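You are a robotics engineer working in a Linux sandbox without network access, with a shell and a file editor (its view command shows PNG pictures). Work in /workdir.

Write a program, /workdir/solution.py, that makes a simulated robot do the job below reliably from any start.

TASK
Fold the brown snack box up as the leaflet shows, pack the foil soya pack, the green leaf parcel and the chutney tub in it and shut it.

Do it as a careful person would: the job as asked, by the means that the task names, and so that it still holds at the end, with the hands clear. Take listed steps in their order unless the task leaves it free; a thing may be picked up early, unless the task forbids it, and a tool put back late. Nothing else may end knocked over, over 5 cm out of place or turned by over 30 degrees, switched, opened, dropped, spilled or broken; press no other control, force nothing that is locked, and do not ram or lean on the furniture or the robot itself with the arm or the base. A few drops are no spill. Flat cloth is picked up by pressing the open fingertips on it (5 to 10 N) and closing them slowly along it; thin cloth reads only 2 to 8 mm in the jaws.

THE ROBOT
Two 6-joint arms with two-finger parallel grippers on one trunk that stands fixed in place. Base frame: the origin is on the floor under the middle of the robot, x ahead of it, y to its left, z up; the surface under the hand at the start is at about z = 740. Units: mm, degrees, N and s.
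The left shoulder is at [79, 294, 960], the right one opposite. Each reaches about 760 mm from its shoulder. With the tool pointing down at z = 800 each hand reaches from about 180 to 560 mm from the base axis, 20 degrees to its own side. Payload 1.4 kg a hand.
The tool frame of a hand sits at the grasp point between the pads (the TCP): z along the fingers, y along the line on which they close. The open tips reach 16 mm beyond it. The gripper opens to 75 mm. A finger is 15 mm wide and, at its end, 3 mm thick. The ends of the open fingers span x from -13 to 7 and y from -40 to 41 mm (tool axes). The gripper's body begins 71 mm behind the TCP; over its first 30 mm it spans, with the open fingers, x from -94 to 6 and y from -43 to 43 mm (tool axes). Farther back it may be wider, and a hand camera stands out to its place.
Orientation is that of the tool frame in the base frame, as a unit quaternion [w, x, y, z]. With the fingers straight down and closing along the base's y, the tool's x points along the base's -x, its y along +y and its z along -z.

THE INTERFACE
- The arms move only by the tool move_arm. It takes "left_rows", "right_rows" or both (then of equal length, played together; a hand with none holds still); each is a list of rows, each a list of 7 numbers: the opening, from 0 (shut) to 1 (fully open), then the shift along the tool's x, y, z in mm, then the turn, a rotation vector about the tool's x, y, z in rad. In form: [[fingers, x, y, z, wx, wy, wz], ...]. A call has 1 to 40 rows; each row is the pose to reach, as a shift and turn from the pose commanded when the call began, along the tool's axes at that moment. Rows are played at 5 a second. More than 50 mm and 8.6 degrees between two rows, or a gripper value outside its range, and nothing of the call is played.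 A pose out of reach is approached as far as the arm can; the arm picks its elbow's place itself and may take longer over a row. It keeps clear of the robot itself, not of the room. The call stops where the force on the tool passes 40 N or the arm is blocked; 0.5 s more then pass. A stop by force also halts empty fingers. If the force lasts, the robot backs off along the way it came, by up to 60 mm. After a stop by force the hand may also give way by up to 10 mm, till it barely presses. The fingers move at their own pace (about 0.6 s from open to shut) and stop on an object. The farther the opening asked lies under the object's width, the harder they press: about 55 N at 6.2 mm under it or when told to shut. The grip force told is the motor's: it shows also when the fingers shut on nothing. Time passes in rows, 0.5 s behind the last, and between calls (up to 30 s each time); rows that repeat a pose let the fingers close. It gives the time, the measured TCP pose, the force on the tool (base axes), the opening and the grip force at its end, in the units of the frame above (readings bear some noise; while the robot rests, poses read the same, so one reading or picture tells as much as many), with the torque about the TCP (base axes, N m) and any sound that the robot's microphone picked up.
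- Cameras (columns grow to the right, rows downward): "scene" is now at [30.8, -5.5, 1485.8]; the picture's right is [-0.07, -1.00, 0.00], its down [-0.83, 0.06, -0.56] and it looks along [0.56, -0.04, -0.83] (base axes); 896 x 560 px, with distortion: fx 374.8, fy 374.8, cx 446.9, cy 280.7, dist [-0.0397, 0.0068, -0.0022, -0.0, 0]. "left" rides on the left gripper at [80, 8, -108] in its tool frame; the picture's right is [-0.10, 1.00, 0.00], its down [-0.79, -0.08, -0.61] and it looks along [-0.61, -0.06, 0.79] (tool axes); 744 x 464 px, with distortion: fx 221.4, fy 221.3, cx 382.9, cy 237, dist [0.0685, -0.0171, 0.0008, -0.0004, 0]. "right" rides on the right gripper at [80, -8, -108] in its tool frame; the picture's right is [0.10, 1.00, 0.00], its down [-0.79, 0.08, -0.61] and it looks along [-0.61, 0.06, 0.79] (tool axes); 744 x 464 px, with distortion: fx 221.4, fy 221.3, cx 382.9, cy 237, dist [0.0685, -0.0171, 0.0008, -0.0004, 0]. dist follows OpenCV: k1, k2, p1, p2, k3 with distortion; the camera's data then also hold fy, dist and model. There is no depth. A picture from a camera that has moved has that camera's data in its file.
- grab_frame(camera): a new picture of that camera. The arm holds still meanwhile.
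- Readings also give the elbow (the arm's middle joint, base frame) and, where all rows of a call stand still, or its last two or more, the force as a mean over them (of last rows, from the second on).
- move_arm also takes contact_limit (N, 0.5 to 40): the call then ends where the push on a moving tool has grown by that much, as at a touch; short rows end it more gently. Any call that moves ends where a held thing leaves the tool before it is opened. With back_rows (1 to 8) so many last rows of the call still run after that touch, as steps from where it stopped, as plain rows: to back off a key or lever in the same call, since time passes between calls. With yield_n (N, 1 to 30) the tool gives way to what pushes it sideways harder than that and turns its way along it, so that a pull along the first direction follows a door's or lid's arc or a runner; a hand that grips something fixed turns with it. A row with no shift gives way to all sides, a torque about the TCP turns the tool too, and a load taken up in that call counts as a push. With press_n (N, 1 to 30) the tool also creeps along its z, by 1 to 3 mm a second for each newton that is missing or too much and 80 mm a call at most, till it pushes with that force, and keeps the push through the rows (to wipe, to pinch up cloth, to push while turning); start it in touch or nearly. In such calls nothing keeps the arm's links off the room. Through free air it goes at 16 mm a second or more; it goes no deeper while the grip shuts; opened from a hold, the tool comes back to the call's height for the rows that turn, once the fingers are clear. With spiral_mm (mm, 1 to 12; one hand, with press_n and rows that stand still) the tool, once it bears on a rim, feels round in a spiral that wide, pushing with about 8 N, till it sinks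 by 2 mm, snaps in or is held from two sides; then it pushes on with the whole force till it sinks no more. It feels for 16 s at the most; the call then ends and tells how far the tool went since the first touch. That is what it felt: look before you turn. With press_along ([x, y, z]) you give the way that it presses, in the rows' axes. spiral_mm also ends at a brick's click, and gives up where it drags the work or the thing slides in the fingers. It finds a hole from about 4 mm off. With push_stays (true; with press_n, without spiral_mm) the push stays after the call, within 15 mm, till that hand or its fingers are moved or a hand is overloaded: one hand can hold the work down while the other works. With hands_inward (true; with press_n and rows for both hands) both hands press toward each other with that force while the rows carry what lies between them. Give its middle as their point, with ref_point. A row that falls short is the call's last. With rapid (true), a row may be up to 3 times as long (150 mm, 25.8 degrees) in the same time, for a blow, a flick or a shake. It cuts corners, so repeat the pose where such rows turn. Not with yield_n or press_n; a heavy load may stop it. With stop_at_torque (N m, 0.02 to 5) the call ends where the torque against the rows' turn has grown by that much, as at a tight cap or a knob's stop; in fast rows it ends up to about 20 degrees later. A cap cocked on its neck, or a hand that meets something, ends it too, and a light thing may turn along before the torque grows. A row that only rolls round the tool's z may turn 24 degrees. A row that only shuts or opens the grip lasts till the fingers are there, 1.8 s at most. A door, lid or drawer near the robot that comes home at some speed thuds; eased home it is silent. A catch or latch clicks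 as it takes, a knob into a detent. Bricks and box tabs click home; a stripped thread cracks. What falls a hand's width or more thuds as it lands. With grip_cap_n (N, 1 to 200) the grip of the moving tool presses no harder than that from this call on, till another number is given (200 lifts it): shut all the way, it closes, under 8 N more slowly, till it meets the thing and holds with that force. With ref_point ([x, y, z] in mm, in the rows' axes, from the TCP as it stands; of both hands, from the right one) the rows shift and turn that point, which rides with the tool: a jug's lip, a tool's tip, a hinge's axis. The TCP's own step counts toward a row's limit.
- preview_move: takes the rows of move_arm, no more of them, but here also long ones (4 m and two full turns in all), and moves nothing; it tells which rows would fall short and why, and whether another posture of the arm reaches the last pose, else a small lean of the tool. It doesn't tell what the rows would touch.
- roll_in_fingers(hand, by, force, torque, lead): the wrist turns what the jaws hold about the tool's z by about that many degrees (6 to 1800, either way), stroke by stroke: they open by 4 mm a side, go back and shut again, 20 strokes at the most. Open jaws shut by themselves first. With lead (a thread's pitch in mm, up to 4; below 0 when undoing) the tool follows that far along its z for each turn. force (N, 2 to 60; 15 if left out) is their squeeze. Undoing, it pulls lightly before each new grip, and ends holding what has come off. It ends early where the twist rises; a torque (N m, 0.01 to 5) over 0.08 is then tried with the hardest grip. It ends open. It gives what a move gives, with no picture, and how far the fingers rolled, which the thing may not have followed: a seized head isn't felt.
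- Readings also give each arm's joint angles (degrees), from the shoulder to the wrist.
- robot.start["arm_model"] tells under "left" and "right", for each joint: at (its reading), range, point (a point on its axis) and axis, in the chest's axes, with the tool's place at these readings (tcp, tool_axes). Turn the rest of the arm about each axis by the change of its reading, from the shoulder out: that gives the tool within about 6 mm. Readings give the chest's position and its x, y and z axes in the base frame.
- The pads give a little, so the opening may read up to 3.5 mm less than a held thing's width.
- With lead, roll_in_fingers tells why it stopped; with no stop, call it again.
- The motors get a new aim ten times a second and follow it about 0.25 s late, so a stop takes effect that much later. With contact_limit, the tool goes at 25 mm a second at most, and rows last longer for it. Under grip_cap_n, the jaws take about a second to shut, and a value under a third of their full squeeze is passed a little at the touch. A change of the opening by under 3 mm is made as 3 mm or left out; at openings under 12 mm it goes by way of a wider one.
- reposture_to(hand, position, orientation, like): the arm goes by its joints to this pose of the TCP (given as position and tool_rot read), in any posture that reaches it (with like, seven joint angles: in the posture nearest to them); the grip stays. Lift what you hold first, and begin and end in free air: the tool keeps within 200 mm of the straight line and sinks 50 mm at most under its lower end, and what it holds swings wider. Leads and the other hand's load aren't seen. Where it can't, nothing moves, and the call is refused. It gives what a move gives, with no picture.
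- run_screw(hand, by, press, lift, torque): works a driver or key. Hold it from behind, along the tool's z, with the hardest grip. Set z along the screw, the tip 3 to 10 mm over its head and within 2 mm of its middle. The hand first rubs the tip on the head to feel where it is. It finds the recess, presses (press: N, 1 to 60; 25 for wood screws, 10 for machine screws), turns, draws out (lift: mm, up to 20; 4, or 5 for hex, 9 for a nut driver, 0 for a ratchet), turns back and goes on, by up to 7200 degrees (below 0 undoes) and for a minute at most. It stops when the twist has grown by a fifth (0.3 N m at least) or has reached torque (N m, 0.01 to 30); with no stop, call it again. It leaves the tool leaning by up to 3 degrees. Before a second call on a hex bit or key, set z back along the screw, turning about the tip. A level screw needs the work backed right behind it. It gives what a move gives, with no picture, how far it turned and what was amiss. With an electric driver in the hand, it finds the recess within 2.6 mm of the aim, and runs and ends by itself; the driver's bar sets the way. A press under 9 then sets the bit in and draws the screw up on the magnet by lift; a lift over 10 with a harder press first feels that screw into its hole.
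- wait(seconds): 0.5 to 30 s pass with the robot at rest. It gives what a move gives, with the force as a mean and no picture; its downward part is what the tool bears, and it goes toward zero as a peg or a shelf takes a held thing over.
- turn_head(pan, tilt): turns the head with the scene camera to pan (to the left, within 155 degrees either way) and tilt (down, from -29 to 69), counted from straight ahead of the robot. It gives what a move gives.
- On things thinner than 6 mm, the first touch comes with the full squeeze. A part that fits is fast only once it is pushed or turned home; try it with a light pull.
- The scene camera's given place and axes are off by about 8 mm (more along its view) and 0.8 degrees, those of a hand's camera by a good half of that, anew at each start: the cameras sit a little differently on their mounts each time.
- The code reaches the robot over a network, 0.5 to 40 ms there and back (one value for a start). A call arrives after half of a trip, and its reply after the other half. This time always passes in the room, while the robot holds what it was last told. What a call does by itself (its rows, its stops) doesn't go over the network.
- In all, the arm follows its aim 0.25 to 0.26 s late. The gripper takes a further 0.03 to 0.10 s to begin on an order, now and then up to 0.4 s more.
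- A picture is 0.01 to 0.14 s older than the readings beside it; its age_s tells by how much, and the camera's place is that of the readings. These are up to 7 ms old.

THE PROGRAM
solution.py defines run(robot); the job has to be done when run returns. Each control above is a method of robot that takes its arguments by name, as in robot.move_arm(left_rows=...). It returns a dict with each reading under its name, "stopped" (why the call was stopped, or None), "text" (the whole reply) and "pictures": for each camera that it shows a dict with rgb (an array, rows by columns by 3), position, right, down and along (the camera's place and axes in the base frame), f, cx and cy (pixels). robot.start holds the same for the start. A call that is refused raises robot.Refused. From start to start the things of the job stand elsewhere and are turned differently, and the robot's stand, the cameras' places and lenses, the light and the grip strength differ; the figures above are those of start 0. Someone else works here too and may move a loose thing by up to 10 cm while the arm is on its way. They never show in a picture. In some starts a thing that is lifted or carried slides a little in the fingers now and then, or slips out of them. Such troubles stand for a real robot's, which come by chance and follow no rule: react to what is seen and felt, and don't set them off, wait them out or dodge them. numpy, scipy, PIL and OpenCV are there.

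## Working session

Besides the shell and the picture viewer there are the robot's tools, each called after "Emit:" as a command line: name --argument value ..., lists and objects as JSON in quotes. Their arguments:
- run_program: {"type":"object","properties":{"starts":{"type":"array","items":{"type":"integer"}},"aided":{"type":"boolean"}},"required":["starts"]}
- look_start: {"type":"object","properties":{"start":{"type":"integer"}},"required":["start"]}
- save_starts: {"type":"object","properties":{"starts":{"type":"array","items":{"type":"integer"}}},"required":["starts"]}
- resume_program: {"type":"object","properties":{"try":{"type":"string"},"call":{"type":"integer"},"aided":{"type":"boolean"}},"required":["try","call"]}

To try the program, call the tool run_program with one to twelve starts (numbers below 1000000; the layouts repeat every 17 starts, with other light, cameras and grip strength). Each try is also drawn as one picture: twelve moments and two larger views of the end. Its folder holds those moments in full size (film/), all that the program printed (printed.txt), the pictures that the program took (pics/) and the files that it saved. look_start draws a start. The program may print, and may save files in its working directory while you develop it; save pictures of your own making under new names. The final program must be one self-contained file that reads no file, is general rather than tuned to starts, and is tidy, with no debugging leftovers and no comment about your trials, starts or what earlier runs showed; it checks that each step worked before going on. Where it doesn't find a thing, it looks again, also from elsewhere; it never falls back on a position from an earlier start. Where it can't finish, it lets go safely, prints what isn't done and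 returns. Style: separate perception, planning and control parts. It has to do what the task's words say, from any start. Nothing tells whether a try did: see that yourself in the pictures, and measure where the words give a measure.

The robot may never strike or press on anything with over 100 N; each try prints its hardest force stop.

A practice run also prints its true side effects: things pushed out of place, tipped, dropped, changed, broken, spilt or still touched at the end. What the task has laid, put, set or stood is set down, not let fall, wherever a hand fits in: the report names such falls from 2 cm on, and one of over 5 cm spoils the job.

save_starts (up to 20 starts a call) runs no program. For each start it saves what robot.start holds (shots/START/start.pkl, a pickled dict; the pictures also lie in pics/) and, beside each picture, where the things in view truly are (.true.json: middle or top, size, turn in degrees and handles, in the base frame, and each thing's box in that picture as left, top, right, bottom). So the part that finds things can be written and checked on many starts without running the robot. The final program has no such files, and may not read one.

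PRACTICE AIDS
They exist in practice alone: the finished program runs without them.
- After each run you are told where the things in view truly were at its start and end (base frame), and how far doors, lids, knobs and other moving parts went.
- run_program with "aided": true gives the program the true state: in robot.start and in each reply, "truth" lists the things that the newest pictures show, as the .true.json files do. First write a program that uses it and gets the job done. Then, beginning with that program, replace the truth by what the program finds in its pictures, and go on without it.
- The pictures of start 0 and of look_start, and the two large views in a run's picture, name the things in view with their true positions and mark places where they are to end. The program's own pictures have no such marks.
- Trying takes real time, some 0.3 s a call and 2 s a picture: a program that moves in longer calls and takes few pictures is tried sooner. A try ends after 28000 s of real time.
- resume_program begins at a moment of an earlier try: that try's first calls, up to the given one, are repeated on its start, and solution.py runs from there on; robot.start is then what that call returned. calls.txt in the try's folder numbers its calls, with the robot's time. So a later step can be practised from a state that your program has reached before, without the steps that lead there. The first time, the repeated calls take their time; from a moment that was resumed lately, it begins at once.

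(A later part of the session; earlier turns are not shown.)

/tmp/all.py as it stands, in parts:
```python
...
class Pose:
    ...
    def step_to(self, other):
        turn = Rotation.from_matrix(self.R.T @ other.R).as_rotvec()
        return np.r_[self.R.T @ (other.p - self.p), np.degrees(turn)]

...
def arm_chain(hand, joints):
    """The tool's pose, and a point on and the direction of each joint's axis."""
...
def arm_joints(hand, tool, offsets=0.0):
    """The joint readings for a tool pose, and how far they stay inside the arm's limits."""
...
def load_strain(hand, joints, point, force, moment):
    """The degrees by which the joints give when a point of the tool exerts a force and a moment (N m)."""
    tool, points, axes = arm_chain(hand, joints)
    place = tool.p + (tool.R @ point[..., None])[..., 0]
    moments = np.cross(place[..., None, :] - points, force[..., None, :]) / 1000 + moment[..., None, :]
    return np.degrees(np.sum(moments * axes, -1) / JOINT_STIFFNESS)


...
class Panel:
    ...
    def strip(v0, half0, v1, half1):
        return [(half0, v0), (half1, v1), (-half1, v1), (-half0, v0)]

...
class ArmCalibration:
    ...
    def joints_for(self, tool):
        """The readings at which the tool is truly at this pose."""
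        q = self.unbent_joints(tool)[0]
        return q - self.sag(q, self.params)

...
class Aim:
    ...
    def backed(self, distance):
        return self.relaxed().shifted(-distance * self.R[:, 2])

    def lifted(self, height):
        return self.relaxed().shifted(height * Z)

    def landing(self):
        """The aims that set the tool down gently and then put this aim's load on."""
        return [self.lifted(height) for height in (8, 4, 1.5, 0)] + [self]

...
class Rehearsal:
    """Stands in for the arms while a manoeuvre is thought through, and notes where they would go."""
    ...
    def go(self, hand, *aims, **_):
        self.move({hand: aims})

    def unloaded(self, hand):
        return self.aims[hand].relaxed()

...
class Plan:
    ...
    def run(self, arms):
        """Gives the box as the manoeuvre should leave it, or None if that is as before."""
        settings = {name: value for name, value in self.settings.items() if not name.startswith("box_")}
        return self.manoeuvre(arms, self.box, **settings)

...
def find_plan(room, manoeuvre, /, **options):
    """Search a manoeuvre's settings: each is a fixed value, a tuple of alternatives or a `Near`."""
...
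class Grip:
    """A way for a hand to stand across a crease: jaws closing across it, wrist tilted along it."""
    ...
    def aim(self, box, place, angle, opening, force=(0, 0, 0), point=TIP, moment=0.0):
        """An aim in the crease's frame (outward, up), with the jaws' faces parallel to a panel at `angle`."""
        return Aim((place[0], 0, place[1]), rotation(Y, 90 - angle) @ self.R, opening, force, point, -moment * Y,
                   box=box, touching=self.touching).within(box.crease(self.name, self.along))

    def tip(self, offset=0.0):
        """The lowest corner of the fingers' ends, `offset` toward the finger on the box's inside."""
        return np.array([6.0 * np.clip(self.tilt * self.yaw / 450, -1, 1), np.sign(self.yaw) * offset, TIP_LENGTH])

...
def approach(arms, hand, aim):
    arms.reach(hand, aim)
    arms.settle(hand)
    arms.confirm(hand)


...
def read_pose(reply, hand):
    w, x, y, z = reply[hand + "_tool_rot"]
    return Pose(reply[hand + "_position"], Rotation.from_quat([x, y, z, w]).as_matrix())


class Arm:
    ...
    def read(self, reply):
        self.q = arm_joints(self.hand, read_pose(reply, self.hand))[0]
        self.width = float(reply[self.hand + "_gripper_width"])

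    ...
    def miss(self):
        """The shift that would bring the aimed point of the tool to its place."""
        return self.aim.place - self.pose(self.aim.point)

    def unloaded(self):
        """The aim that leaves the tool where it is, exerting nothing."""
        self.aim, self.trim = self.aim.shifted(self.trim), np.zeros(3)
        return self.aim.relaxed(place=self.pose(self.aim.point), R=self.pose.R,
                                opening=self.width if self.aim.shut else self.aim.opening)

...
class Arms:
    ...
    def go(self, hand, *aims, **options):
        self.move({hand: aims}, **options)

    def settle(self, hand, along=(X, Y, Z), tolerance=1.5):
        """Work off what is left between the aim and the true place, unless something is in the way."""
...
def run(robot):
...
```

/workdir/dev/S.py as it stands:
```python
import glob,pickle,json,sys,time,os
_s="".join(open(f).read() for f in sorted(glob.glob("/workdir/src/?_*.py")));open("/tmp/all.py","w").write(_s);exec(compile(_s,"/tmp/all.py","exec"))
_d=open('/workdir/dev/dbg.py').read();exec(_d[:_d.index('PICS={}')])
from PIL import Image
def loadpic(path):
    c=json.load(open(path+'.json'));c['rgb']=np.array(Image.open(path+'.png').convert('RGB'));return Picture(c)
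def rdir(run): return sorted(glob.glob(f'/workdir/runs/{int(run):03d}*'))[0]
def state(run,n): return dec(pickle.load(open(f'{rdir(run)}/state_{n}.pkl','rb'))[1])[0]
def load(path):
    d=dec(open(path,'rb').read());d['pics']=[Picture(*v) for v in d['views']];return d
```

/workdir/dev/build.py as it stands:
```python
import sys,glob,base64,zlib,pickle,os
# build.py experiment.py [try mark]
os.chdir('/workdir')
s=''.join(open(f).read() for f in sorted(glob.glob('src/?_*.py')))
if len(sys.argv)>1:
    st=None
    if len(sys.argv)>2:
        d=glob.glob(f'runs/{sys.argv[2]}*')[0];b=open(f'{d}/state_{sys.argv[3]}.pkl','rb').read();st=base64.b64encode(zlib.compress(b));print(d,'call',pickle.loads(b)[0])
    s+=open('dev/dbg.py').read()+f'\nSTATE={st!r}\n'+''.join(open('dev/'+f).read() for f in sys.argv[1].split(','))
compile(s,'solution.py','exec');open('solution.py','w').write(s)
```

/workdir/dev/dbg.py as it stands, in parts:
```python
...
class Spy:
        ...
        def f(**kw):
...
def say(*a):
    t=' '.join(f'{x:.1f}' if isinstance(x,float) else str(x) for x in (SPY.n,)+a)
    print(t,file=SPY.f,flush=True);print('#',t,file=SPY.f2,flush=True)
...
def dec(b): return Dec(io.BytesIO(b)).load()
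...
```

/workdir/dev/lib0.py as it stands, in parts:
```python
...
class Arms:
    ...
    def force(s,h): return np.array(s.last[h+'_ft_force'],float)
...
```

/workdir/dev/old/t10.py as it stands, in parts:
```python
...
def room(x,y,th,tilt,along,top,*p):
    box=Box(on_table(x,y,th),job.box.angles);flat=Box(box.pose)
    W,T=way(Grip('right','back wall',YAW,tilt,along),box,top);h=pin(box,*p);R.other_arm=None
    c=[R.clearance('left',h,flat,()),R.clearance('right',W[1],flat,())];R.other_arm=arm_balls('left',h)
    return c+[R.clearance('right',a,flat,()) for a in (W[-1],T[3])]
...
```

```bash
cd /workdir/dev; cat > /tmp/a.py <<'E'
from S import *
import re
for s in (0,1,2,7):
    d=f'../runs/076_start{s}';L=open(d+'/log.txt').read().split('\n');log={n:(k,r) for n,k,r in pickle.load(open(d+'/log.pkl','rb'))}
    tr=open(d+'/trace.txt').read().split('\n')
    for i,l in enumerate(L):
        m=re.match(r'(\d+) (pry|crease_over) .* ([LR])S P',l)
        if not m: continue
        job=dec(pickle.load(open(f'{d}/state_{m[1]}.pkl','rb'))[1])[0]
        p=find_plan(job.room,globals()[m[2]],name={'L':'left side','R':'right side'}[m[3]]);r=Rehearsal();p.run(r);h=p.settings['hand']
        a=[a for a,_ in r.visits[h] if a.force.any()][0];arm=job.arms[h];q=arm.calibration.joints_for(a.tool);st=load_strain(h,q,a.point,a.force,a.moment)*(1+arm.GIVE)
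        e=arm_chain(h,q)[0].step_to(arm_chain(h,q+st)[0])
        t=[x for x in tr if re.match(r'\d+ (pry:17|crease_ov:9) ',x) and int(x.split()[0])>int(m[1])][0]
        n=int(t.split()[0]);R=log[n][1]
        print(s,m[1],m[2][:3],h[0],'dp%.0f da%.0f'%(np.linalg.norm(e[:3]),np.linalg.norm(e[3:])),st.round(0).astype(int),(R['stopped'] or '')[11:60] or (np.round(R[h+'_ft_force']),(arm_joints(h,read_pose(R,h))[0]-q).round(0).astype(int)))
E
OMP_NUM_THREADS=1 python - </tmp/a.py; python - <<'E'
import pickle
log={n:(k,r) for n,k,r in pickle.load(open('/workdir/runs/076_start2/log.pkl','rb'))}
print({k:v for k,v in log[118][1].items() if not k.startswith('left')})
E
```

```text
0 103 pry l dp183 da33 [ 0 10  6 16  0  1] (array([ 2., -3., 25.]), array([ 0,  2,  0,  1, -1,  2]))
0 115 pry l dp185 da33 [ 0 10  6 16  0  1] (array([ 1., -1., 26.]), array([ 0,  2,  0,  2, -2,  1]))
0 127 pry l dp183 da33 [ 0 10  6 16  0  1] (array([ 3., -3., 24.]), array([ 0,  1,  2,  1, -2,  1]))
0 144 pry l dp182 da32 [ 0 10  6 16  0  1] (array([ 4., -3., 29.]), array([ 1,  1,  1,  1, -1,  1]))
0 158 cre l dp192 da35 [ 0 10  6 17 -4  4] row 13 (left hand): the arm was blocked (hand on 
0 172 cre l dp190 da35 [ 0 10  6 17 -4  4] row 13 (left hand): the arm was blocked (hand on 
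0 191 cre l dp188 da35 [ 0 10  6 17 -4  4] (array([ 2., -4., 24.]), array([ 0,  1,  2, -1, -2,  1]))
0 223 pry r dp108 da10 [ 0 10  5 -5 -3 -1] (array([-3.,  1., 29.]), array([ 0,  0,  3, -2,  1,  0]))
0 241 pry r dp103 da9 [ 0 10  4 -5 -3 -1] (array([ 2.,  1., 27.]), array([ 0,  0,  1, -1,  1,  0]))
0 258 cre r dp79 da2 [ 0  8  4 -9  0 -1] (array([ 1.,  2., 28.]), array([ 0,  1,  0, -1,  1,  0]))
1 110 pry r dp102 da11 [ 0  9  4 -4 -6  0] (array([-3., -1., 28.]), array([ 0,  0,  1, -1,  0,  0]))
1 122 pry r dp99 da11 [ 0  9  4 -4 -6  0] (array([-3., -1., 28.]), array([ 0,  0,  2, -1,  0,  0]))
1 139 cre r dp75 da4 [ 0  8  4 -8 -2  0] (array([-0.,  0., 29.]), array([ 0, -1,  2, -4,  1,  1]))
1 156 pry r dp95 da11 [ 0  9  4 -4 -7  0] (array([ 2.,  2., 28.]), array([ 0,  1,  1, -1,  0,  0]))
1 169 cre r dp70 da4 [ 0  8  3 -8 -3  0] (array([ 1.,  0., 28.]), array([ 0, -1,  3, -2,  0,  1]))
1 211 pry l dp137 da24 [ 0  9  5 10  1  0] (array([ 4., -1., 26.]), array([ 0,  1, -1,  2,  0,  0]))
1 226 pry l dp135 da23 [ 0  9  5 10  1  0] (array([ 3.,  0., 26.]), array([ 0,  1, -1,  2,  0,  1]))
1 241 pry l dp137 da24 [ 0  9  5 10  1  0] (array([ 3., -1., 25.]), array([ 0,  1, -1,  3,  1,  0]))
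1 256 pry l dp136 da24 [ 0  9  5 10  2  0] (array([ 2., -0., 25.]), array([ 0,  2, -1,  2,  0,  0]))
1 271 cre r dp122 da24 [ 0  8  5  9 -5  2] (array([ 1.,  1., 25.]), array([ 0,  1,  0,  3, -1,  0]))
1 287 cre r dp147 da29 [ 0  9  5 13 -1  3] (array([ 5.,  3., 25.]), array([ 1,  1,  1,  1, -1,  1]))
1 318 cre r dp81 da14 [  0   7   4  -1 -10   1] (array([ 1., -2., 28.]), array([ 0,  1,  1,  0, -1,  0]))
2 109 pry r dp125 da15 [ 0 10  5 -3 10  1] row 10 (right hand): the arm was blocked (hand on
2 128 pry r dp124 da15 [ 0 10  5 -3 10  1] row 10 (right hand): the arm was blocked (hand on
2 147 pry r dp123 da15 [ 0 10  5 -3  9  1] row 10 (right hand): the arm was blocked (hand on
2 166 pry r dp122 da15 [ 0 10  5 -4  9  1] row 10 (right hand): the arm was blocked (hand on
2 185 pry r dp121 da15 [ 0 10  5 -4  9  1] row 8 (right hand): the force on the tool passed 
2 203 pry r dp121 da15 [ 0 10  5 -4  9  1] (array([-4., -1., 28.]), array([ 0, -1,  2,  0,  2,  0]))
2 220 pry r dp117 da14 [ 0 10  5 -4  9  1] row 11 (right hand): the arm was blocked (hand on
2 239 pry r dp117 da14 [ 0 10  5 -4  9  1] row 11 (right hand): the arm was blocked (hand on
2 253 pry r dp116 da14 [ 0 10  5 -4  9  1] row 11 (right hand): the arm was blocked (hand on
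2 272 pry r dp115 da14 [ 0 10  5 -4  9  1] row 11 (right hand): the arm was blocked (hand on
7 57 pry l dp104 da9 [ 0 10  4 -7 -5  0] (array([ 4., -2., 28.]), array([ 0, -1,  3, -2,  0,  0]))
7 79 pry l dp107 da11 [ 0 10  5 -4 -3  0] (array([-1.,  1., 29.]), array([ 0,  0,  2, -1,  0,  0]))
7 96 pry l dp101 da8 [ 0 10  4 -7 -4  0] (array([-0.,  2., 29.]), array([ 0, -1,  3, -2,  0,  0]))
7 113 cre l dp84 da3 [  0   8   4 -10   1   0] (array([-1., -0., 27.]), array([ 0, -1,  3, -2,  0,  0]))
7 149 pry r dp61 da11 [0 5 3 1 6 0] row 10 (right hand): the arm was blocked (hand on
7 166 pry r dp60 da11 [0 5 3 1 6 0] row 8 (right hand): the force on the tool passed 
7 183 pry r dp60 da11 [0 5 3 1 6 0] row 10 (right hand): the arm was blocked (hand on
7 200 pry r dp61 da11 [0 5 3 1 6 0] (array([-3., -2., 27.]), array([ 0,  1, -1,  1,  1,  0]))
7 239 pry r dp67 da9 [ 0  7  4 -3 -4  1] (array([ 1., -3., 28.]), array([ 0,  1, -1,  1,  0,  0]))
7 254 pry r dp80 da12 [ 0  7  4  0 -3  1] (array([ 2., -1., 26.]), array([ 0,  1, -1,  2,  0,  0]))
7 269 cre r dp82 da14 [ 0  8  4 -1 -9  1] (array([-0., -1., 31.]), array([0, 1, 1, 0, 0, 0]))
{'stopped': 'stopped in row 10 (right hand): the arm was blocked (hand on something outside); the commanded pose is now the measured one', 't': 165.2, 'right_position': [535.9, -142.8, 758.8], 'right_tool_rot': [-0.051, 0.651, 0.757, -0.022], 'right_ft_force': [4.6, 0.9, 4.1], 'right_ft_torque': [0.01, -0.17, -0.03], 'right_gripper_width': 75.0, 'right_grip_force': 0.0, 'right_joint angles': [12.2, 71.7, 0.0, 42.8, 70.9, 86.8, 93.5], 'right_elbow': [324.9, -243.1, 1042.9], "right joints allow a turn about the tool's z of": [20.0, -20.0], 'chest position': [-0.2, 0.1, 960.0], 'chest axes': [[1.0, 0.0, 0.0001], [0.0, 1.0, 0.0], [-0.0001, 0.0, 1.0]], 'head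 pan, tilt': [0.0, 60.0], 'stops so far': 1, 'stopped in row 10 (right hand)': 'the arm was blocked (hand on something outside); the commanded pose is now the measured one', 'truth': [{'name': 'brown snack box', 'centre': [430.0, -152.0, 741.0], 'size': [173.0, 183.0, 3.0], 'yaw': -173.0, 'tilt': 0, 'foot_top_z': [740.0, 743.0]}, {'name': 'foil soya pack', 'centre': [368.0, 249.0, 750.0], 'size': [106.0, 54.0, 21.0], 'yaw': -119.0, 'tilt': 0, 'foot_top_z': [740.0, 761.0]}, {'name': 'brown snack box inside', 'top': [430.0, -154.0, 743.0], 'size': [146.0, 146.0], 'yaw': -173.0}, {'name': 'green leaf parcel', 'centre': [512.0, 265.0, 750.0], 'size': [110.0, 40.0, 21.0], 'yaw': -2.0, 'tilt': 0, 'foot_top_z': [740.0, 761.0]}, {'name': 'chutney tub', 'centre': [286.0, 276.0, 750.0], 'size': [48.0, 48.0, 21.0], 'yaw': 48.0, 'tilt': 0, 'foot_top_z': [740.0, 761.0]}, {'name': 'brown snack box left side', 'centre': [542.0, -138.0, 741.0], 'moves': 'turns', 'axis': [0.12, -0.99, 0.0], 'pivot': [516.0, -141.0, 741.0], 'now': 0.0, 'shut_open': [90.0, 0.0]}, {'name': 'brown snack box left back ear', 'centre': [556.0, -255.0, 741.0], 'handles': [[548.0, -279.0, 741.0]], 'moves': 'turns', 'axis': [-0.99, -0.12, 0.0], 'pivot': [553.0, -226.0, 741.0], 'now': 0.0, 'shut_open': [90.0, 0.0]}, {'name': 'brown snack box left front ear', 'centre': [528.0, -21.0, 741.0], 'handles': [[515.0, 0.0, 741.0]], 'moves': 'turns', 'axis': [0.99, 0.12, 0.0], 'pivot': [532.0, -51.0, 741.0], 'now': -0.0, 'shut_open': [90.0, 0.0]}, {'name': 'brown snack box back wall', 'centre': [444.0, -269.0, 741.0], 'moves': 'turns', 'axis': [-0.99, -0.12, 0.0], 'pivot': [441.0, -243.0, 741.0], 'now': -0.0, 'shut_open': [90.0, 0.0]}, {'name': 'brown snack box front wall', 'centre': [415.0, -34.0, 741.0], 'moves': 'turns',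 'axis': [0.99, 0.12, 0.0], 'pivot': [419.0, -61.0, 741.0], 'now': -0.0, 'shut_open': [90.0, 0.0]}, {'name': 'brown snack box wall top', 'centre': [412.0, -5.0, 741.0], 'moves': 'turns', 'axis': [0.99, 0.12, 0.0], 'pivot': [412.0, -8.0, 741.0], 'now': -0.0, 'shut_open': [90.0, 0.0]}, {'name': 'brown snack box inner wall', 'centre': [408.0, 24.0, 741.0], 'handles': [[406.0, 42.0, 741.0]], 'moves': 'turns', 'axis': [0.99, 0.12, 0.0], 'pivot': [411.0, -2.0, 741.0], 'now': -0.0, 'shut_open': [90.0, 0.0]}, {'name': 'brown snack box right side', 'centre': [317.0, -165.0, 741.0], 'moves': 'turns', 'axis': [-0.12, 0.99, 0.0], 'pivot': [344.0, -162.0, 741.0], 'now': 0.0, 'shut_open': [90.0, 0.0]}, {'name': 'leaflet', 'centre': [767.0, -155.0, 873.0], 'size': [420.0, 193.0, 265.0], 'yaw': -94.0, 'tilt': 0, 'foot_top_z': [740.0, 1005.0]}, {'name': 'brown snack box left lid wing', 'centre': [560.0, -372.0, 741.0], 'handles': [[578.0, -383.0, 741.0]], 'moves': 'turns', 'axis': [0.12, -0.99, 0.0], 'pivot': [539.0, -372.0, 741.0], 'now': 0.0, 'shut_open': [90.0, 0.0]}, {'name': 'brown snack box right back ear', 'centre': [332.0, -282.0, 741.0], 'handles': [[339.0, -304.0, 741.0]], 'moves': 'turns', 'axis': [-0.99, -0.12, 0.0], 'pivot': [328.0, -253.0, 741.0], 'now': 0.0, 'shut_open': [90.0, 0.0]}]}
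```

```bash
cd /workdir/dev; bash T 076_start0 466 478; bash T 076_start0 511 518;  bash T 076_start0 551 557; cat > x.py <<'E'
def experiment(job):
    arms,box=job.arms,job.room.box;hand='right';name='left side'
    grip=Grip(name,-90,0,0);inset=15.6
    def st(angle,off,F,w=75,shift=0): return grip.aim(box,(w/2+1.5-inset-off+shift,1.5+1.5*np.sign(off)),angle,w,-F*Z,grip.tip(off))
    approach(arms,hand,st(87.5,0,0).backed(22))
    for label,mk in (('both',lambda F:st(87.5,0,F)),('inner',lambda F:st(91,39,F)),('outer',lambda F:st(84,-39,F)),('both89',lambda F:st(88.5,20,F)),('card',lambda F:st(90,0.01,F,8,-40)),('table',lambda F:st(90,-0.01,F,8,80))):
        try:
            arms.go(hand,mk(0).lifted(15));arms.settle(hand);arms.go(hand,*mk(0).landing());o=[label,arms[hand].miss().round(1)]
            for F in (5,10,16,20,24,28,31,34):
                arms.go(hand,mk(F),hold=3);r=SPY.log[-1][2];o+=[F,np.round(r['right_ft_force']).astype(int),np.round(np.linalg.norm(r['right_ft_torque']),2)]
                if F in(5,28): o.append(arms[hand].miss().round(1))
        except Interrupted: pass
        say(*o);arms.go(hand,arms.unloaded(hand));arms.go(hand,arms.unloaded(hand).lifted(20))
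E
python build.py x.py 076_start2 109
```

```text
467 :40/take_hold:3 R5 F[-3 -2 0] w34.5 
468 :40/take_hold:5 R7 F[1 -1 2] w2.1 @(419,-79,742,-25,t0) LS=90
469 :42 R4 F[1 0 -2] w2.1 @(418,-80,757,-25,t10) LS=80 BW=-2
470 :43 L4 F[4 3 -1] w0.0 @(417,-82,757,-25,t9) 
471 :44 L5 F[0 2 -1] w0.0 R5 F[0 0 1] w2.1 @(416,-86,746,-25,t2) LS=92 FW=14 WT=8 IW=7
472 :45 L39 F[1 -5 9] w65.3 R39 F[-2 0 23] w2.1 @(415,-86,741,-25,t0) RS=90 FW=89 WT=97 IW=62 BW=0
473 :48 L5 F[2 0 12] w45.3 R5 F[-1 -1 22] w2.1 @(415,-84,741,-26,t0) 
474 :48 L3 F[0 0 9] w30.4 R3 F[0 0 22] w2.1 IW=64
# 475 ! :49 stopped stopped in row 5 (left hand): the arm was blocked; the commanded pose is now the measured one
475 :49 L5 F[0 -1 2] w8.5 R5 F[0 1 3] w2.1 WT=71 IW=109
# 475 ! INT stopped in row 5 (left hand): the arm was blocked; the commanded pose is now the measured one
478 back_out L3 F[1 0 0] w30.6 WT=70
511 :44 L1 F[4 3 -1] w45.1 R1 F[-4 -3 2] w2.1 
512 :45 L15 F[-1 5 2] w45.1 R15 F[-2 -1 23] w2.1 FW=90 WT=53 IW=63
513 :48 L6 F[1 -3 13] w45.1 R6 F[0 -1 23] w2.1 FW=87 WT=62 IW=84
514 :48 L3 F[1 0 9] w30.1 R3 F[0 0 22] w2.1 RS=87 WT=65 IW=90
515 :49 L5 F[-1 -3 8] w8.5 R5 F[0 0 23] w2.1 FW=90 WT=70 IW=110
# 516 ! :50 left hand out of reach, approached as far as the arm can row 1 (row 1: the arm can't take that pose from this posture; short by 0.0 mm and 6.0 degrees)
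516 :50 L3 F[0 1 0] w13.8 WT=72 IW=101
# 517 ! :50 stopped stopped in row 3 (right hand): the force on the tool passed its limit at 42 N (the readings are from after the stop); the commande
517 :50 L3 F[-2 2 2] w13.1 R3 F[-3 -1 5] w2.1 
# 517 ! INT stopped in row 3 (right hand): the force on the tool passed its limit at 42 N (the readings are from
518 back_out L1 F[-1 2 1] w15.4 WT=70 IW=106
551 :44 L3 F[4 2 0] w45.1 R3 F[0 -1 2] w2.1 FW=83
552 :45 L15 F[-3 5 2] w45.3 R15 F[-1 -2 22] w2.1 FW=88 WT=56 IW=67
553 :48 L6 F[1 -6 13] w45.3 R6 F[2 1 22] w2.1 RS=87 WT=62 IW=92
554 :48 L3 F[-2 0 12] w30.6 R3 F[0 0 21] w2.1 IW=94
# 555 ! :49 stopped stopped in row 5 (left hand): the arm was blocked; the commanded pose is now the measured one
555 :49 L5 F[-1 -2 4] w8.5 R5 F[0 -1 2] w2.1 FW=90 WT=69 IW=111
# 555 ! INT stopped in row 5 (left hand): the arm was blocked; the commanded pose is now the measured one
# 556 ! back_out stopped stopped in row 1 (left hand): the arm was blocked; the commanded pose is now the measured one
runs/076_start2 call 109
```

Emit:
resume_program --try "076_start2" --call 109

```text
start 2: the program ran to its end; ended at 238 s after 75 calls; force stops 0; side effects: none; picture: runs/077_start2/film.png
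truly, at the start (base frame, mm): brown snack box middle [430.0, -152.0, 741.0], turned -173.0 degrees; foil soya pack middle [368.0, 249.0, 750.0], turned -119.0 degrees; brown snack box inside top [430.0, -154.0, 743.0], turned -173.0 degrees; green leaf parcel middle [537.0, 201.0, 750.0], turned -10.0 degrees; chutney tub middle [346.0, 126.0, 750.0], turned 49.0 degrees; brown snack box right front ear middle [303.0, -49.0, 741.0], turned to -0.0 degrees (shut 90.0, open 0.0); brown snack box right side middle [317.0, -165.0, 741.0], turned to 0.0 degrees (shut 90.0, open 0.0); brown snack box front wall middle [415.0, -34.0, 741.0], turned to -0.0 degrees (shut 90.0, open 0.0); brown snack box wall top middle [412.0, -5.0, 741.0], turned to -0.0 degrees (shut 90.0, open 0.0); brown snack box inner wall middle [408.0, 24.0, 741.0], turned to -0.0 degrees (shut 90.0, open 0.0); brown snack box right back ear middle [332.0, -282.0, 741.0], turned to 0.0 degrees (shut 90.0, open 0.0); brown snack box left front ear middle [528.0, -21.0, 741.0], turned to -0.0 degrees (shut 90.0, open 0.0); brown snack box back wall middle [444.0, -269.0, 741.0], turned to -0.0 degrees (shut 90.0, open 0.0); brown snack box left side middle [542.0, -138.0, 741.0], turned to 0.0 degrees (shut 90.0, open 0.0); brown snack box left back ear middle [556.0, -255.0, 741.0], turned to 0.0 degrees (shut 90.0, open 0.0); brown snack box right lid wing middle [356.0, -397.0, 741.0], turned to 0.0 degrees (shut 90.0, open 0.0)
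truly, at the end (base frame, mm): brown snack box middle [427.0, -153.0, 742.0], turned -173.0 degrees; foil soya pack middle [368.0, 249.0, 750.0], turned -119.0 degrees; brown snack box inside top [428.0, -154.0, 743.0], turned -173.0 degrees; green leaf parcel middle [512.0, 265.0, 750.0], turned -2.0 degrees; chutney tub middle [286.0, 276.0, 750.0], turned 48.0 degrees; brown snack box left side middle [540.0, -138.0, 742.0], turned to 0.0 degrees (shut 90.0, open 0.0); brown snack box left back ear middle [554.0, -255.0, 742.0], turned to 0.0 degrees (shut 90.0, open 0.0); brown snack box left front ear middle [525.0, -22.0, 742.0], turned to 0.0 degrees (shut 90.0, open 0.0); brown snack box back wall middle [442.0, -270.0, 742.0], turned to 0.0 degrees (shut 90.0, open 0.0); brown snack box front wall middle [413.0, -35.0, 742.0], turned to 0.1 degrees (shut 90.0, open 0.0); leaflet middle [767.0, -155.0, 873.0], turned -94.0 degrees; brown snack box wall top middle [409.0, -6.0, 742.0], turned to 0.0 degrees (shut 90.0, open 0.0); brown snack box inner wall middle [405.0, 24.0, 742.0], turned to 0.0 degrees (shut 90.0, open 0.0); brown snack box left lid wing middle [559.0, -373.0, 742.0], turned to 0.0 degrees (shut 90.0, open 0.0); brown snack box right side middle [315.0, -167.0, 742.0], turned to 0.1 degrees (shut 90.0, open 0.0); brown snack box lid middle [456.0, -382.0, 742.0], turned to -0.0 degrees (shut 90.0, open 0.0)
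truly, parts that move: brown snack box right front ear turns from 90 (shut) to 0 (open) degrees: -0 at the start, -0 to 0.1 on the way, 0.1 at the end; brown snack box right side turns from 90 (shut) to 0 (open) degrees: 0 at the start, 0 to 0.1 on the way, 0.1 at the end; brown snack box front wall turns from 90 (shut) to 0 (open) degrees: -0 at the start, -0 to 0.1 on the way, 0.1 at the end; brown snack box wall top turns from 90 (shut) to 0 (open) degrees: -0 at the start, -0 to -0 on the way, 0 at the end; brown snack box inner wall turns from 90 (shut) to 0 (open) degrees: -0 at the start, -0 to -0 on the way, 0 at the end; brown snack box right back ear turns from 90 (shut) to 0 (open) degrees: 0 at the start, 0 to 0 on the way, 0 at the end; brown snack box left front ear turns from 90 (shut) to 0 (open) degrees: -0 at the start, -0 to -0 on the way, 0 at the end; brown snack box back wall turns from 90 (shut) to 0 (open) degrees: -0 at the start, -0 to -0 on the way, 0 at the end
```

```bash
cd /workdir/dev; cat $(ls -d ../runs/* | tail -1)/log.txt | cut -c1-330
```

```text
125 !  stopped stopped in row 4 (right hand): the arm was blocked (hand on something outside); the commanded pose is now the measured one
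125 both [ 3.7  0.7 -0.2] 5 [-4 -2  7] 0.2 [ 3.7  0.9 -0.3] 10 [-2 -2 10] 0.4 16 [-6  0 17] 0.8 20 [-1 -1 23] 0.9 24 [-4 -1 26] 1.0
142 inner [0.6 1.6 0.8] 5 [-3 -1  7] 0.2 [0.2 2.7 0.7] 10 [-4  0 13] 0.4 16 [ 1  1 18] 0.7 20 [ 2  0 24] 0.8 24 [ 0  1 28] 0.9 28 [-1  1 31] 1.1 [5.  3.1 2.2] 31 [ 1  1 33] 1.1 34 [ 0  1 38] 1.3
146 ! settle right hand out of reach, approached as far as the arm can row 1 (row 1: joint 4 at its end (1 is at the shoulder); short by 8.0 mm and 0.0 degrees)
148 ! settle right hand out of reach, approached as far as the arm can row 1 (row 1: joint 4 at its end (1 is at the shoulder); short by 20.0 mm and 1.0 degrees)
148 inner [0.6 1.6 0.8] 5 [-3 -1  7] 0.2 [0.2 2.7 0.7] 10 [-4  0 13] 0.4 16 [ 1  1 18] 0.7 20 [ 2  0 24] 0.8 24 [ 0  1 28] 0.9 28 [-1  1 31] 1.1 [5.  3.1 2.2] 31 [ 1  1 33] 1.1 34 [ 0  1 38] 1.3
164 both89 [3.2 0.7 0.4] 5 [-2  0  8] 0.3 [ 3.4  1.2 -0.1] 10 [-1 -1 14] 0.4 16 [ 0  1 20] 0.7 20 [-2  0 24] 0.8 24 [-2  0 29] 0.9 28 [-2 -1 31] 0.9 [9.3 0.6 4.2] 31 [ 1  1 35] 1.2 34 [ 0  0 38] 1.2
178 card [-1.5 -0.6 -2.7] 5 [-1  1  5] 0.1 [-0.3  0.5  0.1] 10 [ 0  0 12] 0.0 16 [-2  0 18] 0.1 20 [ 0  0 23] 0.1 24 [-2  0 27] 0.1 28 [-2  0 29] 0.1 [3.8 0.3 3.6] 31 [ 0  0 32] 0.1 34 [ 0  0 36] 0.1
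182 ! settle right hand out of reach, approached as far as the arm can row 1 (row 1: the arm can't take that pose from this posture; short by 14.0 mm and 0.0 degrees)
182 card [-1.5 -0.6 -2.7] 5 [-1  1  5] 0.1 [-0.3  0.5  0.1] 10 [ 0  0 12] 0.0 16 [-2  0 18] 0.1 20 [ 0  0 23] 0.1 24 [-2  0 27] 0.1 28 [-2  0 29] 0.1 [3.8 0.3 3.6] 31 [ 0  0 32] 0.1 34 [ 0  0 36] 0.1
184 end t=238 cpu=0 @(443,-156,741,6,t0) tub(300,271,750,t0) soya(382,244,750,t0) leaf(526,260,750,t0)
```

```bash
cd /workdir/dev; cat > /tmp/a.py <<'E'
from S import *
import re
def off(R,h):
    P=read_pose(R,h);F=np.array(R[h+'_ft_force']);T=np.array(R[h+'_ft_torque']);f=P.R.T@F;t=P.R.T@T
    return '%d'%((t[0]*1000+16*f[1])/f[2])
log={n:(k,r) for n,k,r in pickle.load(open('../runs/077_start2/log.pkl','rb'))}
print([(n,int(r['right_ft_force'][2]),off(r,'right')) for n,(k,r) in log.items() if k=='move_arm' and r['right_ft_force'][2]>9])
for s in (0,1,2,7):
    d=f'../runs/076_start{s}';log={n:(k,r) for n,k,r in pickle.load(open(d+'/log.pkl','rb'))}
    for x in open(d+'/trace.txt'):
        if re.match(r'# \d+ pry',x): print('\n',s,x[2:40].strip(),end=': ');sg=-1 if 'yaw-90' in x else 1
        m=re.match(r'(\d+) (pry:(17|18|20)) ([LR])',x)
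        if m:
            h={'L':'left','R':'right'}[m[4]];R=log[int(m[1])][1]
            if not R['stopped']: print(sg*int(off(R,h)),'w%.0f'%R[h+'_gripper_width'],*re.findall(r' [LR]S=\d+',x),end=' | ')
E
OMP_NUM_THREADS=1 python - </tmp/a.py | grep '|\|\['
```

```text
[(121, 10, '44'), (122, 17, '54'), (123, 22, '42'), (124, 26, '44'), (136, 12, '-25'), (137, 18, '-40'), (138, 23, '-35'), (139, 28, '-32'), (140, 30, '-32'), (141, 32, '-33'), (142, 37, '-33'), (158, 14, '-26'), (159, 19, '-34'), (160, 23, '-30'), (161, 29, '-29'), (162, 31, '-27'), (163, 35, '-32'), (164, 37, '-29'), (172, 11, '2'), (173, 17, '1'), (174, 23, '0'), (175, 26, '2'), (176, 29, '3'), (177, 32, '0'), (178, 35, '0')]
 0 103 pry left yaw90 tilt25 along-23 RS: -20 w74 | 13 w68 | 10 w26  RS=5 | 
 0 115 pry left yaw90 tilt25 along-16 RS: -22 w74 | 13 w68 | 32 w52  RS=57 | 
 0 127 pry left yaw90 tilt25 along-23 RS: -29 w74 | 34 w66 | 30 w44  RS=88 | 
 0 144 pry left yaw90 tilt25 along-26 RS: -31 w74 | 10 w69 | 0 w4  RS=137 | 
 0 223 pry right yaw90 LS P2: -19 w74 | 32 w69 | 23 w58  LS=56 | 
 0 241 pry right yaw90 LS P0: -4 w74 | 30 w68 | 26 w40  LS=102 | 
 1 110 pry right yaw90 LS P0: -34 w75 | 30 w67 | 39 w48  LS=46 | 
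 1 122 pry right yaw90 LS P0: -34 w75 | 25 w67 | 26 w42  LS=94 | 
 1 156 pry right yaw90 LS P0: 0 w75 | 31 w66 | 21 w20  LS=122 | 
 1 211 pry left yaw90 tilt25 RS P9: -29 w75 | 15 w67 | 9 w22  RS=3 | 
 1 226 pry left yaw90 tilt24 along5 RS P9: -27 w74 | 12 w67 | 50 w51  RS=53 | 
 1 241 pry left yaw90 tilt25 RS P8: -31 w75 | 9 w67 | 28 w44  RS=93 | 
 1 256 pry left yaw90 tilt25 along-4 RS P: -25 w75 | 11 w61 | -1 w13  RS=137 | 
 2 203 pry right yaw-90 LS P0: -46 w74 | 25 w67 | 28 w40  LS=16 | 
 7 57 pry left yaw-90 along10 LS P1: 11 w75 | 4 w66 | 
 7 79 pry left yaw-90 tilt-6 LS P2: 0 w74 | 12 w64 | 35 w49  LS=80 | 
 7 96 pry left yaw-90 LS P1: 5 w74 | 17 w62  LS=42 | 12 w15  LS=136 | 
 7 200 pry right yaw90 along5 lean29 RS P: 41 w74 | 44 w66 | 55 w62  RS=40 | 
 7 239 pry right yaw-90 tilt-10 along15 l: -17 w75 | 4 w64 | 38 w54  RS=63 | 
 7 254 pry right yaw-90 tilt-14 lean39 RS: -17 w75 | 9 w68 | 19 w31  RS=107 | 
```

```bash
cd /workdir/dev; cat > J.py <<'E'
# J.py run hand n1,n2..: readings
import pickle,sys,glob,numpy as np
d=sorted(glob.glob(f'/workdir/runs/{sys.argv[1]}*'))[-1];h={'L':'left','R':'right'}[sys.argv[2]];log={n:(k,r) for n,k,r in pickle.load(open(d+'/log.pkl','rb'))}
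for part in sys.argv[3].split(','):
    a,_,b=part.partition('-')
    for n in range(int(a),int(b or a)+1):
        k,r=log[n]
        if h+'_position' in r: print(n,r[h+'_position'],np.delete(r[h+'_joint angles'],2).tolist(),'F',np.round(r[h+'_ft_force']).astype(int),'T',r[h+'_ft_torque'],'w',r[h+'_gripper_width'],r[h+'_grip_force'],'STOP'*bool(r['stopped']))
E
python J.py 076_start0 L 473-476,515-516,554-557;python J.py 076_start1 L 528-530; python J.py 076_start7 R 152-156,169-173,203-206
```

```text
473 [390.1, 15.7, 784.5] [42.9, 30.0, 123.2, -12.6, 99.5, 14.9] F [ 2  0 12] T [-0.1, 0.56, -0.04] w 45.3 0.3 
474 [389.6, 9.1, 786.8] [43.7, 30.0, 123.2, -13.6, 100.1, 15.5] F [0 0 9] T [-0.04, 0.35, -0.08] w 30.4 0.9 
475 [394.9, 15.1, 790.0] [42.4, 29.4, 123.8, -14.4, 98.9, 14.1] F [ 0 -1  2] T [0.71, 0.29, 0.21] w 8.5 55.0 STOP
476 [395.0, 15.2, 790.0] [42.4, 29.4, 123.8, -14.4, 99.1, 14.0] F [ 0 -2  2] T [0.55, 0.04, 0.13] w 8.5 54.9 
515 [393.7, 13.0, 791.6] [43.6, 28.9, 128.6, -23.6, 101.5, 14.3] F [-1 -3  8] T [0.53, 0.46, 0.47] w 8.5 55.1 
516 [394.3, 10.9, 794.1] [43.7, 28.6, 128.5, -23.7, 101.4, 14.3] F [0 1 0] T [-0.09, -0.07, 0.0] w 13.8 5.6 
554 [392.3, 2.9, 781.3] [43.4, 31.4, 126.3, -22.7, 98.0, 14.6] F [-2  0 12] T [0.02, 0.57, -0.09] w 30.6 1.0 
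555 [400.6, 10.5, 785.2] [42.9, 31.0, 126.4, -23.0, 100.6, 14.3] F [-1 -2  4] T [0.75, 0.59, 0.24] w 8.5 54.9 STOP
556 [400.4, 10.1, 785.5] [43.0, 30.9, 126.4, -22.9, 100.6, 14.2] F [0 0 2] T [0.54, 0.36, 0.15] w 8.5 55.1 STOP
557 [400.4, 10.1, 785.5] [43.0, 30.9, 126.4, -22.9, 100.6, 14.2] F [ 0 -1  2] T [0.5, 0.37, 0.17] w 8.5 55.6 
528 [393.0, 33.9, 768.6] [40.5, 31.8, 124.4, -13.8, 98.5, 13.9] F [-1  1  7] T [-0.1, 0.18, -0.01] w 30.4 0.1 
529 [395.6, 37.1, 769.2] [39.9, 31.6, 124.8, -14.6, 98.2, 13.4] F [ 3 -4  2] T [0.53, 0.38, 0.19] w 8.5 56.9 
530 [396.4, 38.2, 769.0] [39.8, 31.6, 125.1, -15.2, 98.2, 13.3] F [ 2 -3  2] T [0.09, 0.14, 0.07] w 14.6 0.3 
152 [274.7, -147.2, 773.1] [27.7, 17.4, 137.6, 27.1, 92.3, 107.2] F [-2 -1 -1] T [0.06, 0.0, 0.0] w 75.0 0.1 
153 [278.9, -145.7, 774.9] [27.6, 17.5, 136.8, 27.5, 92.3, 107.2] F [-2  0  1] T [0.07, 0.02, -0.03] w 75.0 0.2 
156 [277.9, -147.7, 752.3] [27.5, 22.1, 138.1, 21.7, 92.5, 106.7] F [1 0 2] T [0.06, -0.03, -0.02] w 75.0 0.1 STOP
169 [275.5, -150.0, 775.3] [27.1, 16.7, 137.8, 27.3, 92.3, 106.4] F [-2 -3  0] T [0.04, -0.02, 0.03] w 75.0 0.0 
170 [278.1, -149.5, 776.5] [26.9, 16.7, 137.4, 27.5, 92.3, 106.4] F [-2  0  1] T [0.04, -0.02, -0.05] w 75.0 0.1 
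173 [279.2, -150.6, 752.8] [26.9, 22.2, 137.6, 22.5, 92.7, 106.4] F [ 0 -1  1] T [0.05, -0.1, 0.0] w 75.0 0.1 STOP
203 [277.6, -145.9, 775.7] [27.7, 17.2, 137.0, 27.6, 92.4, 106.9] F [-2 -2  0] T [0.05, 0.02, 0.01] w 75.0 0.0 
206 [276.2, -149.3, 748.7] [27.7, 23.0, 137.7, 22.1, 93.2, 106.9] F [-3 -2 27] T [0.39, -1.0, -0.13] w 74.5 0.0 
```

```bash
cd /workdir/dev; python J.py 076_start1 L 531,574,588,700,710; python J.py 076_start1 R 582-588,592-598,704-710; bash T 076_start1 697 711; bash T 076_start7 486 526 | cut -c1-60 | paste -sd' ' ; bash T 076_start7 568 583 | cut -c1-60 | paste -sd' '
```

```text
531 [395.8, 36.9, 769.1] [39.8, 31.6, 125.1, -15.2, 98.0, 13.3] F [ 2 -2  1] T [0.2, 0.13, 0.14] w 9.0 20.6 
574 [392.6, 37.3, 771.1] [40.5, 30.6, 128.7, -20.7, 99.1, 13.4] F [ 1 -4  3] T [0.15, -0.03, 0.15] w 8.8 29.9 
588 [392.9, 38.5, 771.0] [40.3, 30.5, 128.8, -20.7, 98.9, 12.9] F [ 1 -2  4] T [0.23, 0.11, 0.11] w 8.8 29.9 
700 [384.0, 40.4, 765.0] [40.8, 30.9, 128.2, -17.5, 99.1, 14.9] F [ 1 -2  4] T [0.04, 0.16, 0.08] w 9.4 9.0 
710 [383.9, 40.5, 764.8] [40.8, 30.8, 128.2, -17.5, 99.1, 14.8] F [ 2 -3  0] T [0.18, 0.48, 0.04] w 9.4 9.0 
582 [494.4, -11.2, 820.8] [32.1, 59.3, 51.5, 54.6, 77.4, -31.4] F [-1 -1  1] T [-0.04, 0.02, -0.01] w 8.1 0.0 
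583 [491.3, -11.9, 814.0] [32.2, 59.7, 52.2, 54.4, 77.4, -31.4] F [ 1  1 14] T [0.07, -0.01, -0.01] w 8.1 0.1 
584 [489.1, -13.6, 811.2] [32.2, 59.6, 53.2, 54.0, 77.4, -31.4] F [ 3  2 21] T [0.05, -0.06, 0.01] w 7.9 0.1 
585 [487.8, -12.8, 809.5] [32.3, 59.7, 53.1, 54.1, 77.4, -31.4] F [ 2  1 26] T [0.09, -0.08, 0.02] w 7.9 0.0 
586 [486.6, -14.6, 803.8] [32.2, 60.5, 53.0, 54.3, 77.3, -31.5] F [-2 -2 27] T [0.16, -0.2, -0.04] w 7.9 0.0 
587 [486.1, -14.4, 802.9] [32.2, 60.7, 52.8, 54.4, 77.3, -31.5] F [ 1  0 30] T [0.16, -0.12, -0.03] w 7.9 0.1 
588 [486.0, -14.7, 802.4] [32.2, 60.8, 52.8, 54.4, 77.2, -31.5] F [ 0  1 31] T [0.2, -0.12, -0.05] w 7.9 0.0 
592 [493.4, -16.1, 820.4] [31.6, 57.6, 54.9, 52.7, 77.1, -32.0] F [2 2 0] T [-0.04, -0.01, -0.04] w 8.1 0.0 
593 [458.9, -42.4, 763.1] [31.5, 62.2, 59.2, 54.3, 78.2, -32.1] F [-2  0  2] T [-0.01, 0.0, 0.0] w 8.1 0.0 
594 [457.7, -43.2, 761.0] [31.5, 62.7, 58.7, 54.9, 78.2, -32.4] F [-3  0  8] T [-0.01, -0.02, -0.04] w 8.1 0.2 
595 [456.7, -43.4, 759.8] [31.6, 62.9, 58.7, 55.0, 78.2, -32.4] F [ 1  2 12] T [-0.02, 0.0, 0.0] w 7.9 0.0 
596 [456.3, -43.5, 758.9] [31.6, 62.9, 58.9, 54.8, 78.2, -32.4] F [ 5  3 18] T [-0.1, 0.06, 0.03] w 7.9 0.1 
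597 [455.7, -43.4, 758.1] [31.6, 63.1, 58.6, 55.1, 78.1, -32.5] F [ 2  2 19] T [0.1, -0.14, -0.08] w 7.9 0.0 
598 [454.0, -44.2, 756.5] [31.6, 63.2, 58.9, 55.2, 78.1, -32.4] F [ 3  3 21] T [0.14, -0.21, -0.05] w 7.8 0.1 
704 [482.1, -5.5, 826.1] [33.6, 58.0, 52.8, 54.6, 81.0, -19.0] F [-4 -3  0] T [-0.01, -0.06, -0.01] w 8.1 0.1 
705 [482.1, -6.2, 824.6] [33.5, 58.4, 52.3, 55.0, 81.0, -19.0] F [-6 -4 -1] T [0.0, -0.02, -0.01] w 8.1 0.2 
706 [483.8, -6.3, 827.6] [33.4, 58.6, 51.3, 55.8, 81.0, -19.0] F [-5 -4 -1] T [0.04, -0.05, -0.01] w 8.1 0.0 
707 [484.7, -5.0, 823.4] [33.5, 58.8, 51.8, 54.7, 81.0, -19.0] F [0 1 1] T [-0.01, -0.01, -0.01] w 8.1 0.0 
708 [480.1, -8.0, 813.0] [33.4, 59.4, 53.0, 54.3, 80.9, -19.0] F [ 2  2 16] T [0.01, -0.03, 0.0] w 7.9 0.0 
709 [478.4, -8.5, 810.6] [33.5, 59.4, 53.5, 54.1, 80.9, -19.0] F [ 2  1 20] T [0.06, -0.09, -0.04] w 7.9 0.1 
710 [476.7, -9.6, 808.4] [33.5, 59.5, 53.7, 54.2, 80.9, -19.1] F [ 3  2 24] T [0.14, -0.12, -0.03] w 7.9 0.1 
697 :50 L3 F[2 -4 1] w14.7 
698 :51 L7 F[1 -2 1] w9.4 
699 :52/release:2 R6 F[-1 0 -2] w30.0 
700 :52/release:3 R4 F[0 0 -2] w30.0 
703 :57 R2 F[1 0 2] w8.1 
707 :59 R5 F[0 1 1] w8.1 
708 :62 R5 F[2 2 16] w7.9 WT=77
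709 :62 R3 F[2 1 20] w7.9 WT=80 IW=100
# 710 ! :62 heard click, click
710 :62 R3 F[3 2 24] w7.9 
711 :63 R6 F[4 2 0] w8.1 
486 :45 L39 F[0 -6 10] w65.2 R39 F[0 0 21] w2.0 @(401,-73,74 487 :48 L5 F[1 0 10] w45.2 R5 F[-2 -1 21] w2.0 @(401,-71,741 488 :48 L3 F[-1 1 6] w30.5 R3 F[-1 -1 21] w2.0 IW=74 489 :49 L5 F[2 -3 1] w8.5 R5 F[-2 -1 21] w2.0 WT=70 IW=110 490 :50 L3 F[0 -2 1] w15.5  491 :51 L7 F[2 -3 0] w9.0 WT=72 IW=108 492 :52/release:2 R6 F[1 0 -2] w30.0  493 :52/release:3 R4 F[0 1 -2] w30.0  496 :57 R2 F[0 0 1] w8.0  497 :59 R5 F[2 0 1] w8.0  498 :62 R5 F[-3 -1 17] w7.8  499 :62 R3 F[-2 -1 23] w7.5  500 :62 R3 F[-1 -2 27] w7.5  501 :62 R3 F[0 -1 30] w7.5  502 :62 R3 F[-1 -2 34] w7.2  503 :62 R3 F[-3 -1 35] w7.2  504 :63 R7 F[-2 -3 -2] w8.0 @(402,-69,742,-25,t0)  505 :57 R1 F[5 1 0] w8.0  508 :59 R5 F[-2 0 1] w8.0  509 :62 R5 F[2 2 13] w7.8  510 :62 R3 F[-2 0 19] w7.5  511 :62 R3 F[-3 1 25] w7.5  512 :62 R3 F[-4 2 27] w7.5 LS=88 513 :62 R3 F[-4 3 31] w7.2  514 :62 R3 F[-4 3 33] w7.2  515 :63 R7 F[-1 1 -2] w8.0  516 :57 R1 F[-7 -3 2] w8.0  519 :59 R5 F[-1 -1 3] w8.0  520 :62 R5 F[-1 -2 17] w7.8  521 :62 R3 F[-4 -4 24] w7.5  522 :62 R3 F[-5 -3 28] w7.5  523 :62 R3 F[-1 -1 32] w7.2  524 :62 R3 F[-3 -2 36] w7.2  525 :62 R3 F[-5 -3 37] w7.2 WT=74 IW=106 526 :63 R7 F[0 -1 -1] w8.0 
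568 :51 L7 F[1 -3 1] w9.2  569 :52/release:2 R6 F[3 0 -1] w30.0  570 :52/release:3 R4 F[-4 -1 -3] w30.0  573 :57 R2 F[2 0 2] w8.0  579 :59 R5 F[1 0 1] w8.0  580 :62 R5 F[0 0 14] w8.0  581 :62 R3 F[0 -1 19] w8.0 WT=79 IW=101 # 582 ! :62 heard click, click 582 :62 R3 F[-1 -1 25] w7.8  583 :63 R6 F[3 3 -1] w8.0 
```

```bash
cd /workdir/dev; bash T 076_start7 630 651;  bash T 076_start1 760 784; bash T 076_start1 815 833;  bash T 076_start1 1005 1039 | cut -c1-120
```

```text
634 :10 R4 F[1 -1 0] w0.0 
635 :12 L6 F[3 -3 -2] w8.5 @(388,-42,751,-8,t6) 
636 :13 R5 F[2 -4 -1] w0.0 @(392,-36,750,-8,t5) 
637 :14 L5 F[-4 5 3] w8.5 R5 F[-1 -1 -2] w0.0 @(391,-38,742,-8,t0) LID=10
638 :15 R27 F[-5 -3 -1] w0.0 LID=96 FL=2
639 :16 
640 :18 R31 F[0 3 0] w0.0 BW=5 LID=46
641 :19/release:2 L3 F[-2 2 0] w39.5 
642 :19/release:3 L5 F[0 1 -3] w39.5 
# 651 look (390,-38,-7) BW=8 LID=43
# 651 raise_back_wall yaw90 tilt5 P1 
767 :10 R4 F[-1 0 2] w0.0 
768 :12 L6 F[4 -2 -1] w8.6 @(383,-29,752,-5,t6) WT=78 IW=102
769 :13 R5 F[1 -4 -1] w0.0 @(387,-20,750,-5,t5) 
770 :14 L5 F[-4 5 2] w8.6 R5 F[-1 -2 -1] w0.0 @(386,-22,741,-5,t0) LID=10
771 :15 R27 F[-4 -3 -1] w0.0 LID=72
772 :16 
773 :18 R31 F[0 1 0] w0.0 @(386,-25,741,-5,t0) BW=15 LID=33
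774 :19/release:2 L3 F[-4 2 1] w39.6 
775 :19/release:3 L5 F[2 -1 -2] w39.6 
# 784 look (385,-24,-4) BW=15 LID=34
# 784 slide left yaw-90 ->(397,24,-32) FW P0 
816 :17/take_hold:3 R4 F[1 -1 2] w47.8 
817 :17/take_hold:5 R7 F[0 -1 1] w2.1 LW=24
818 :18 L25 F[3 -1 7] w8.6 R25 F[1 2 0] w2.0 @(398,20,743,-32,t1) LID=39 LW=154 FL=-6
819 :19 
820 :20 L13 F[-1 1 6] w8.6 R13 F[3 1 1] w2.0 LID=32 LW=88 FL=-1
821 :21/release:2 R3 F[3 0 0] w30.0 
822 :21/release:3 R4 F[-1 1 -1] w30.0 @(397,21,741,-32,t0) 
823 :22/release:2 L3 F[4 -1 0] w39.6 WT=76
824 :22/release:3 L5 F[-2 1 -2] w39.6 
# 833 look (396,23,-31) LW=90
# 833 slide left yaw-90 ->(344,-22,42) FW P0 
1006 :33 L10 F[-3 0 14] w0.0 
1015 :35 R40 F[1 0 1] w0.0 @(356,-19,741,24,t0) RBE=97 LBE=94 BW=8 LID=29 tub(387,-63,753,t0) leaf(387,12,753,t0)
1016 :35 R7 F[1 1 1] w0.0 
1017 :36 L6 F[-1 -1 -2] w0.0 
1020 :40 L7 F[3 -3 0] w57.9 
1021 :43 R24 F[1 0 16] w0.0 BW=0
1022 :46 L4 F[2 -2 0] w49.0 
1023 :46 L4 F[2 -1 0] w43.2 
1024 :46 L4 F[1 -1 2] w37.1 
1025 :46 L4 F[0 -1 2] w37.1 
1026 :46 L4 F[0 1 -2] w33.1 
1027 :46 L5 F[-1 1 1] w29.0 
1028 :48 L8 F[-1 2 1] w22.8 
1029 :49/lift_off:2 L8 F[0 0 -2] w22.9 
1030 :50 R6 F[-1 0 -1] w0.0 
1032 park/reach R12 F[1 0 -1] w75.0 @(354,-22,741,21,t0) RW=83 FL=57 tub(384,-67,753,t0) leaf(387,8,753,t0)
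1035 park/reach L19 F[1 0 0] w74.9 LID=23
# 1039 look (354,-23,21) BW=4 LID=20 FL=88/57
# 1039 shut_lid tilt14 stop_tilt15 P2 
```

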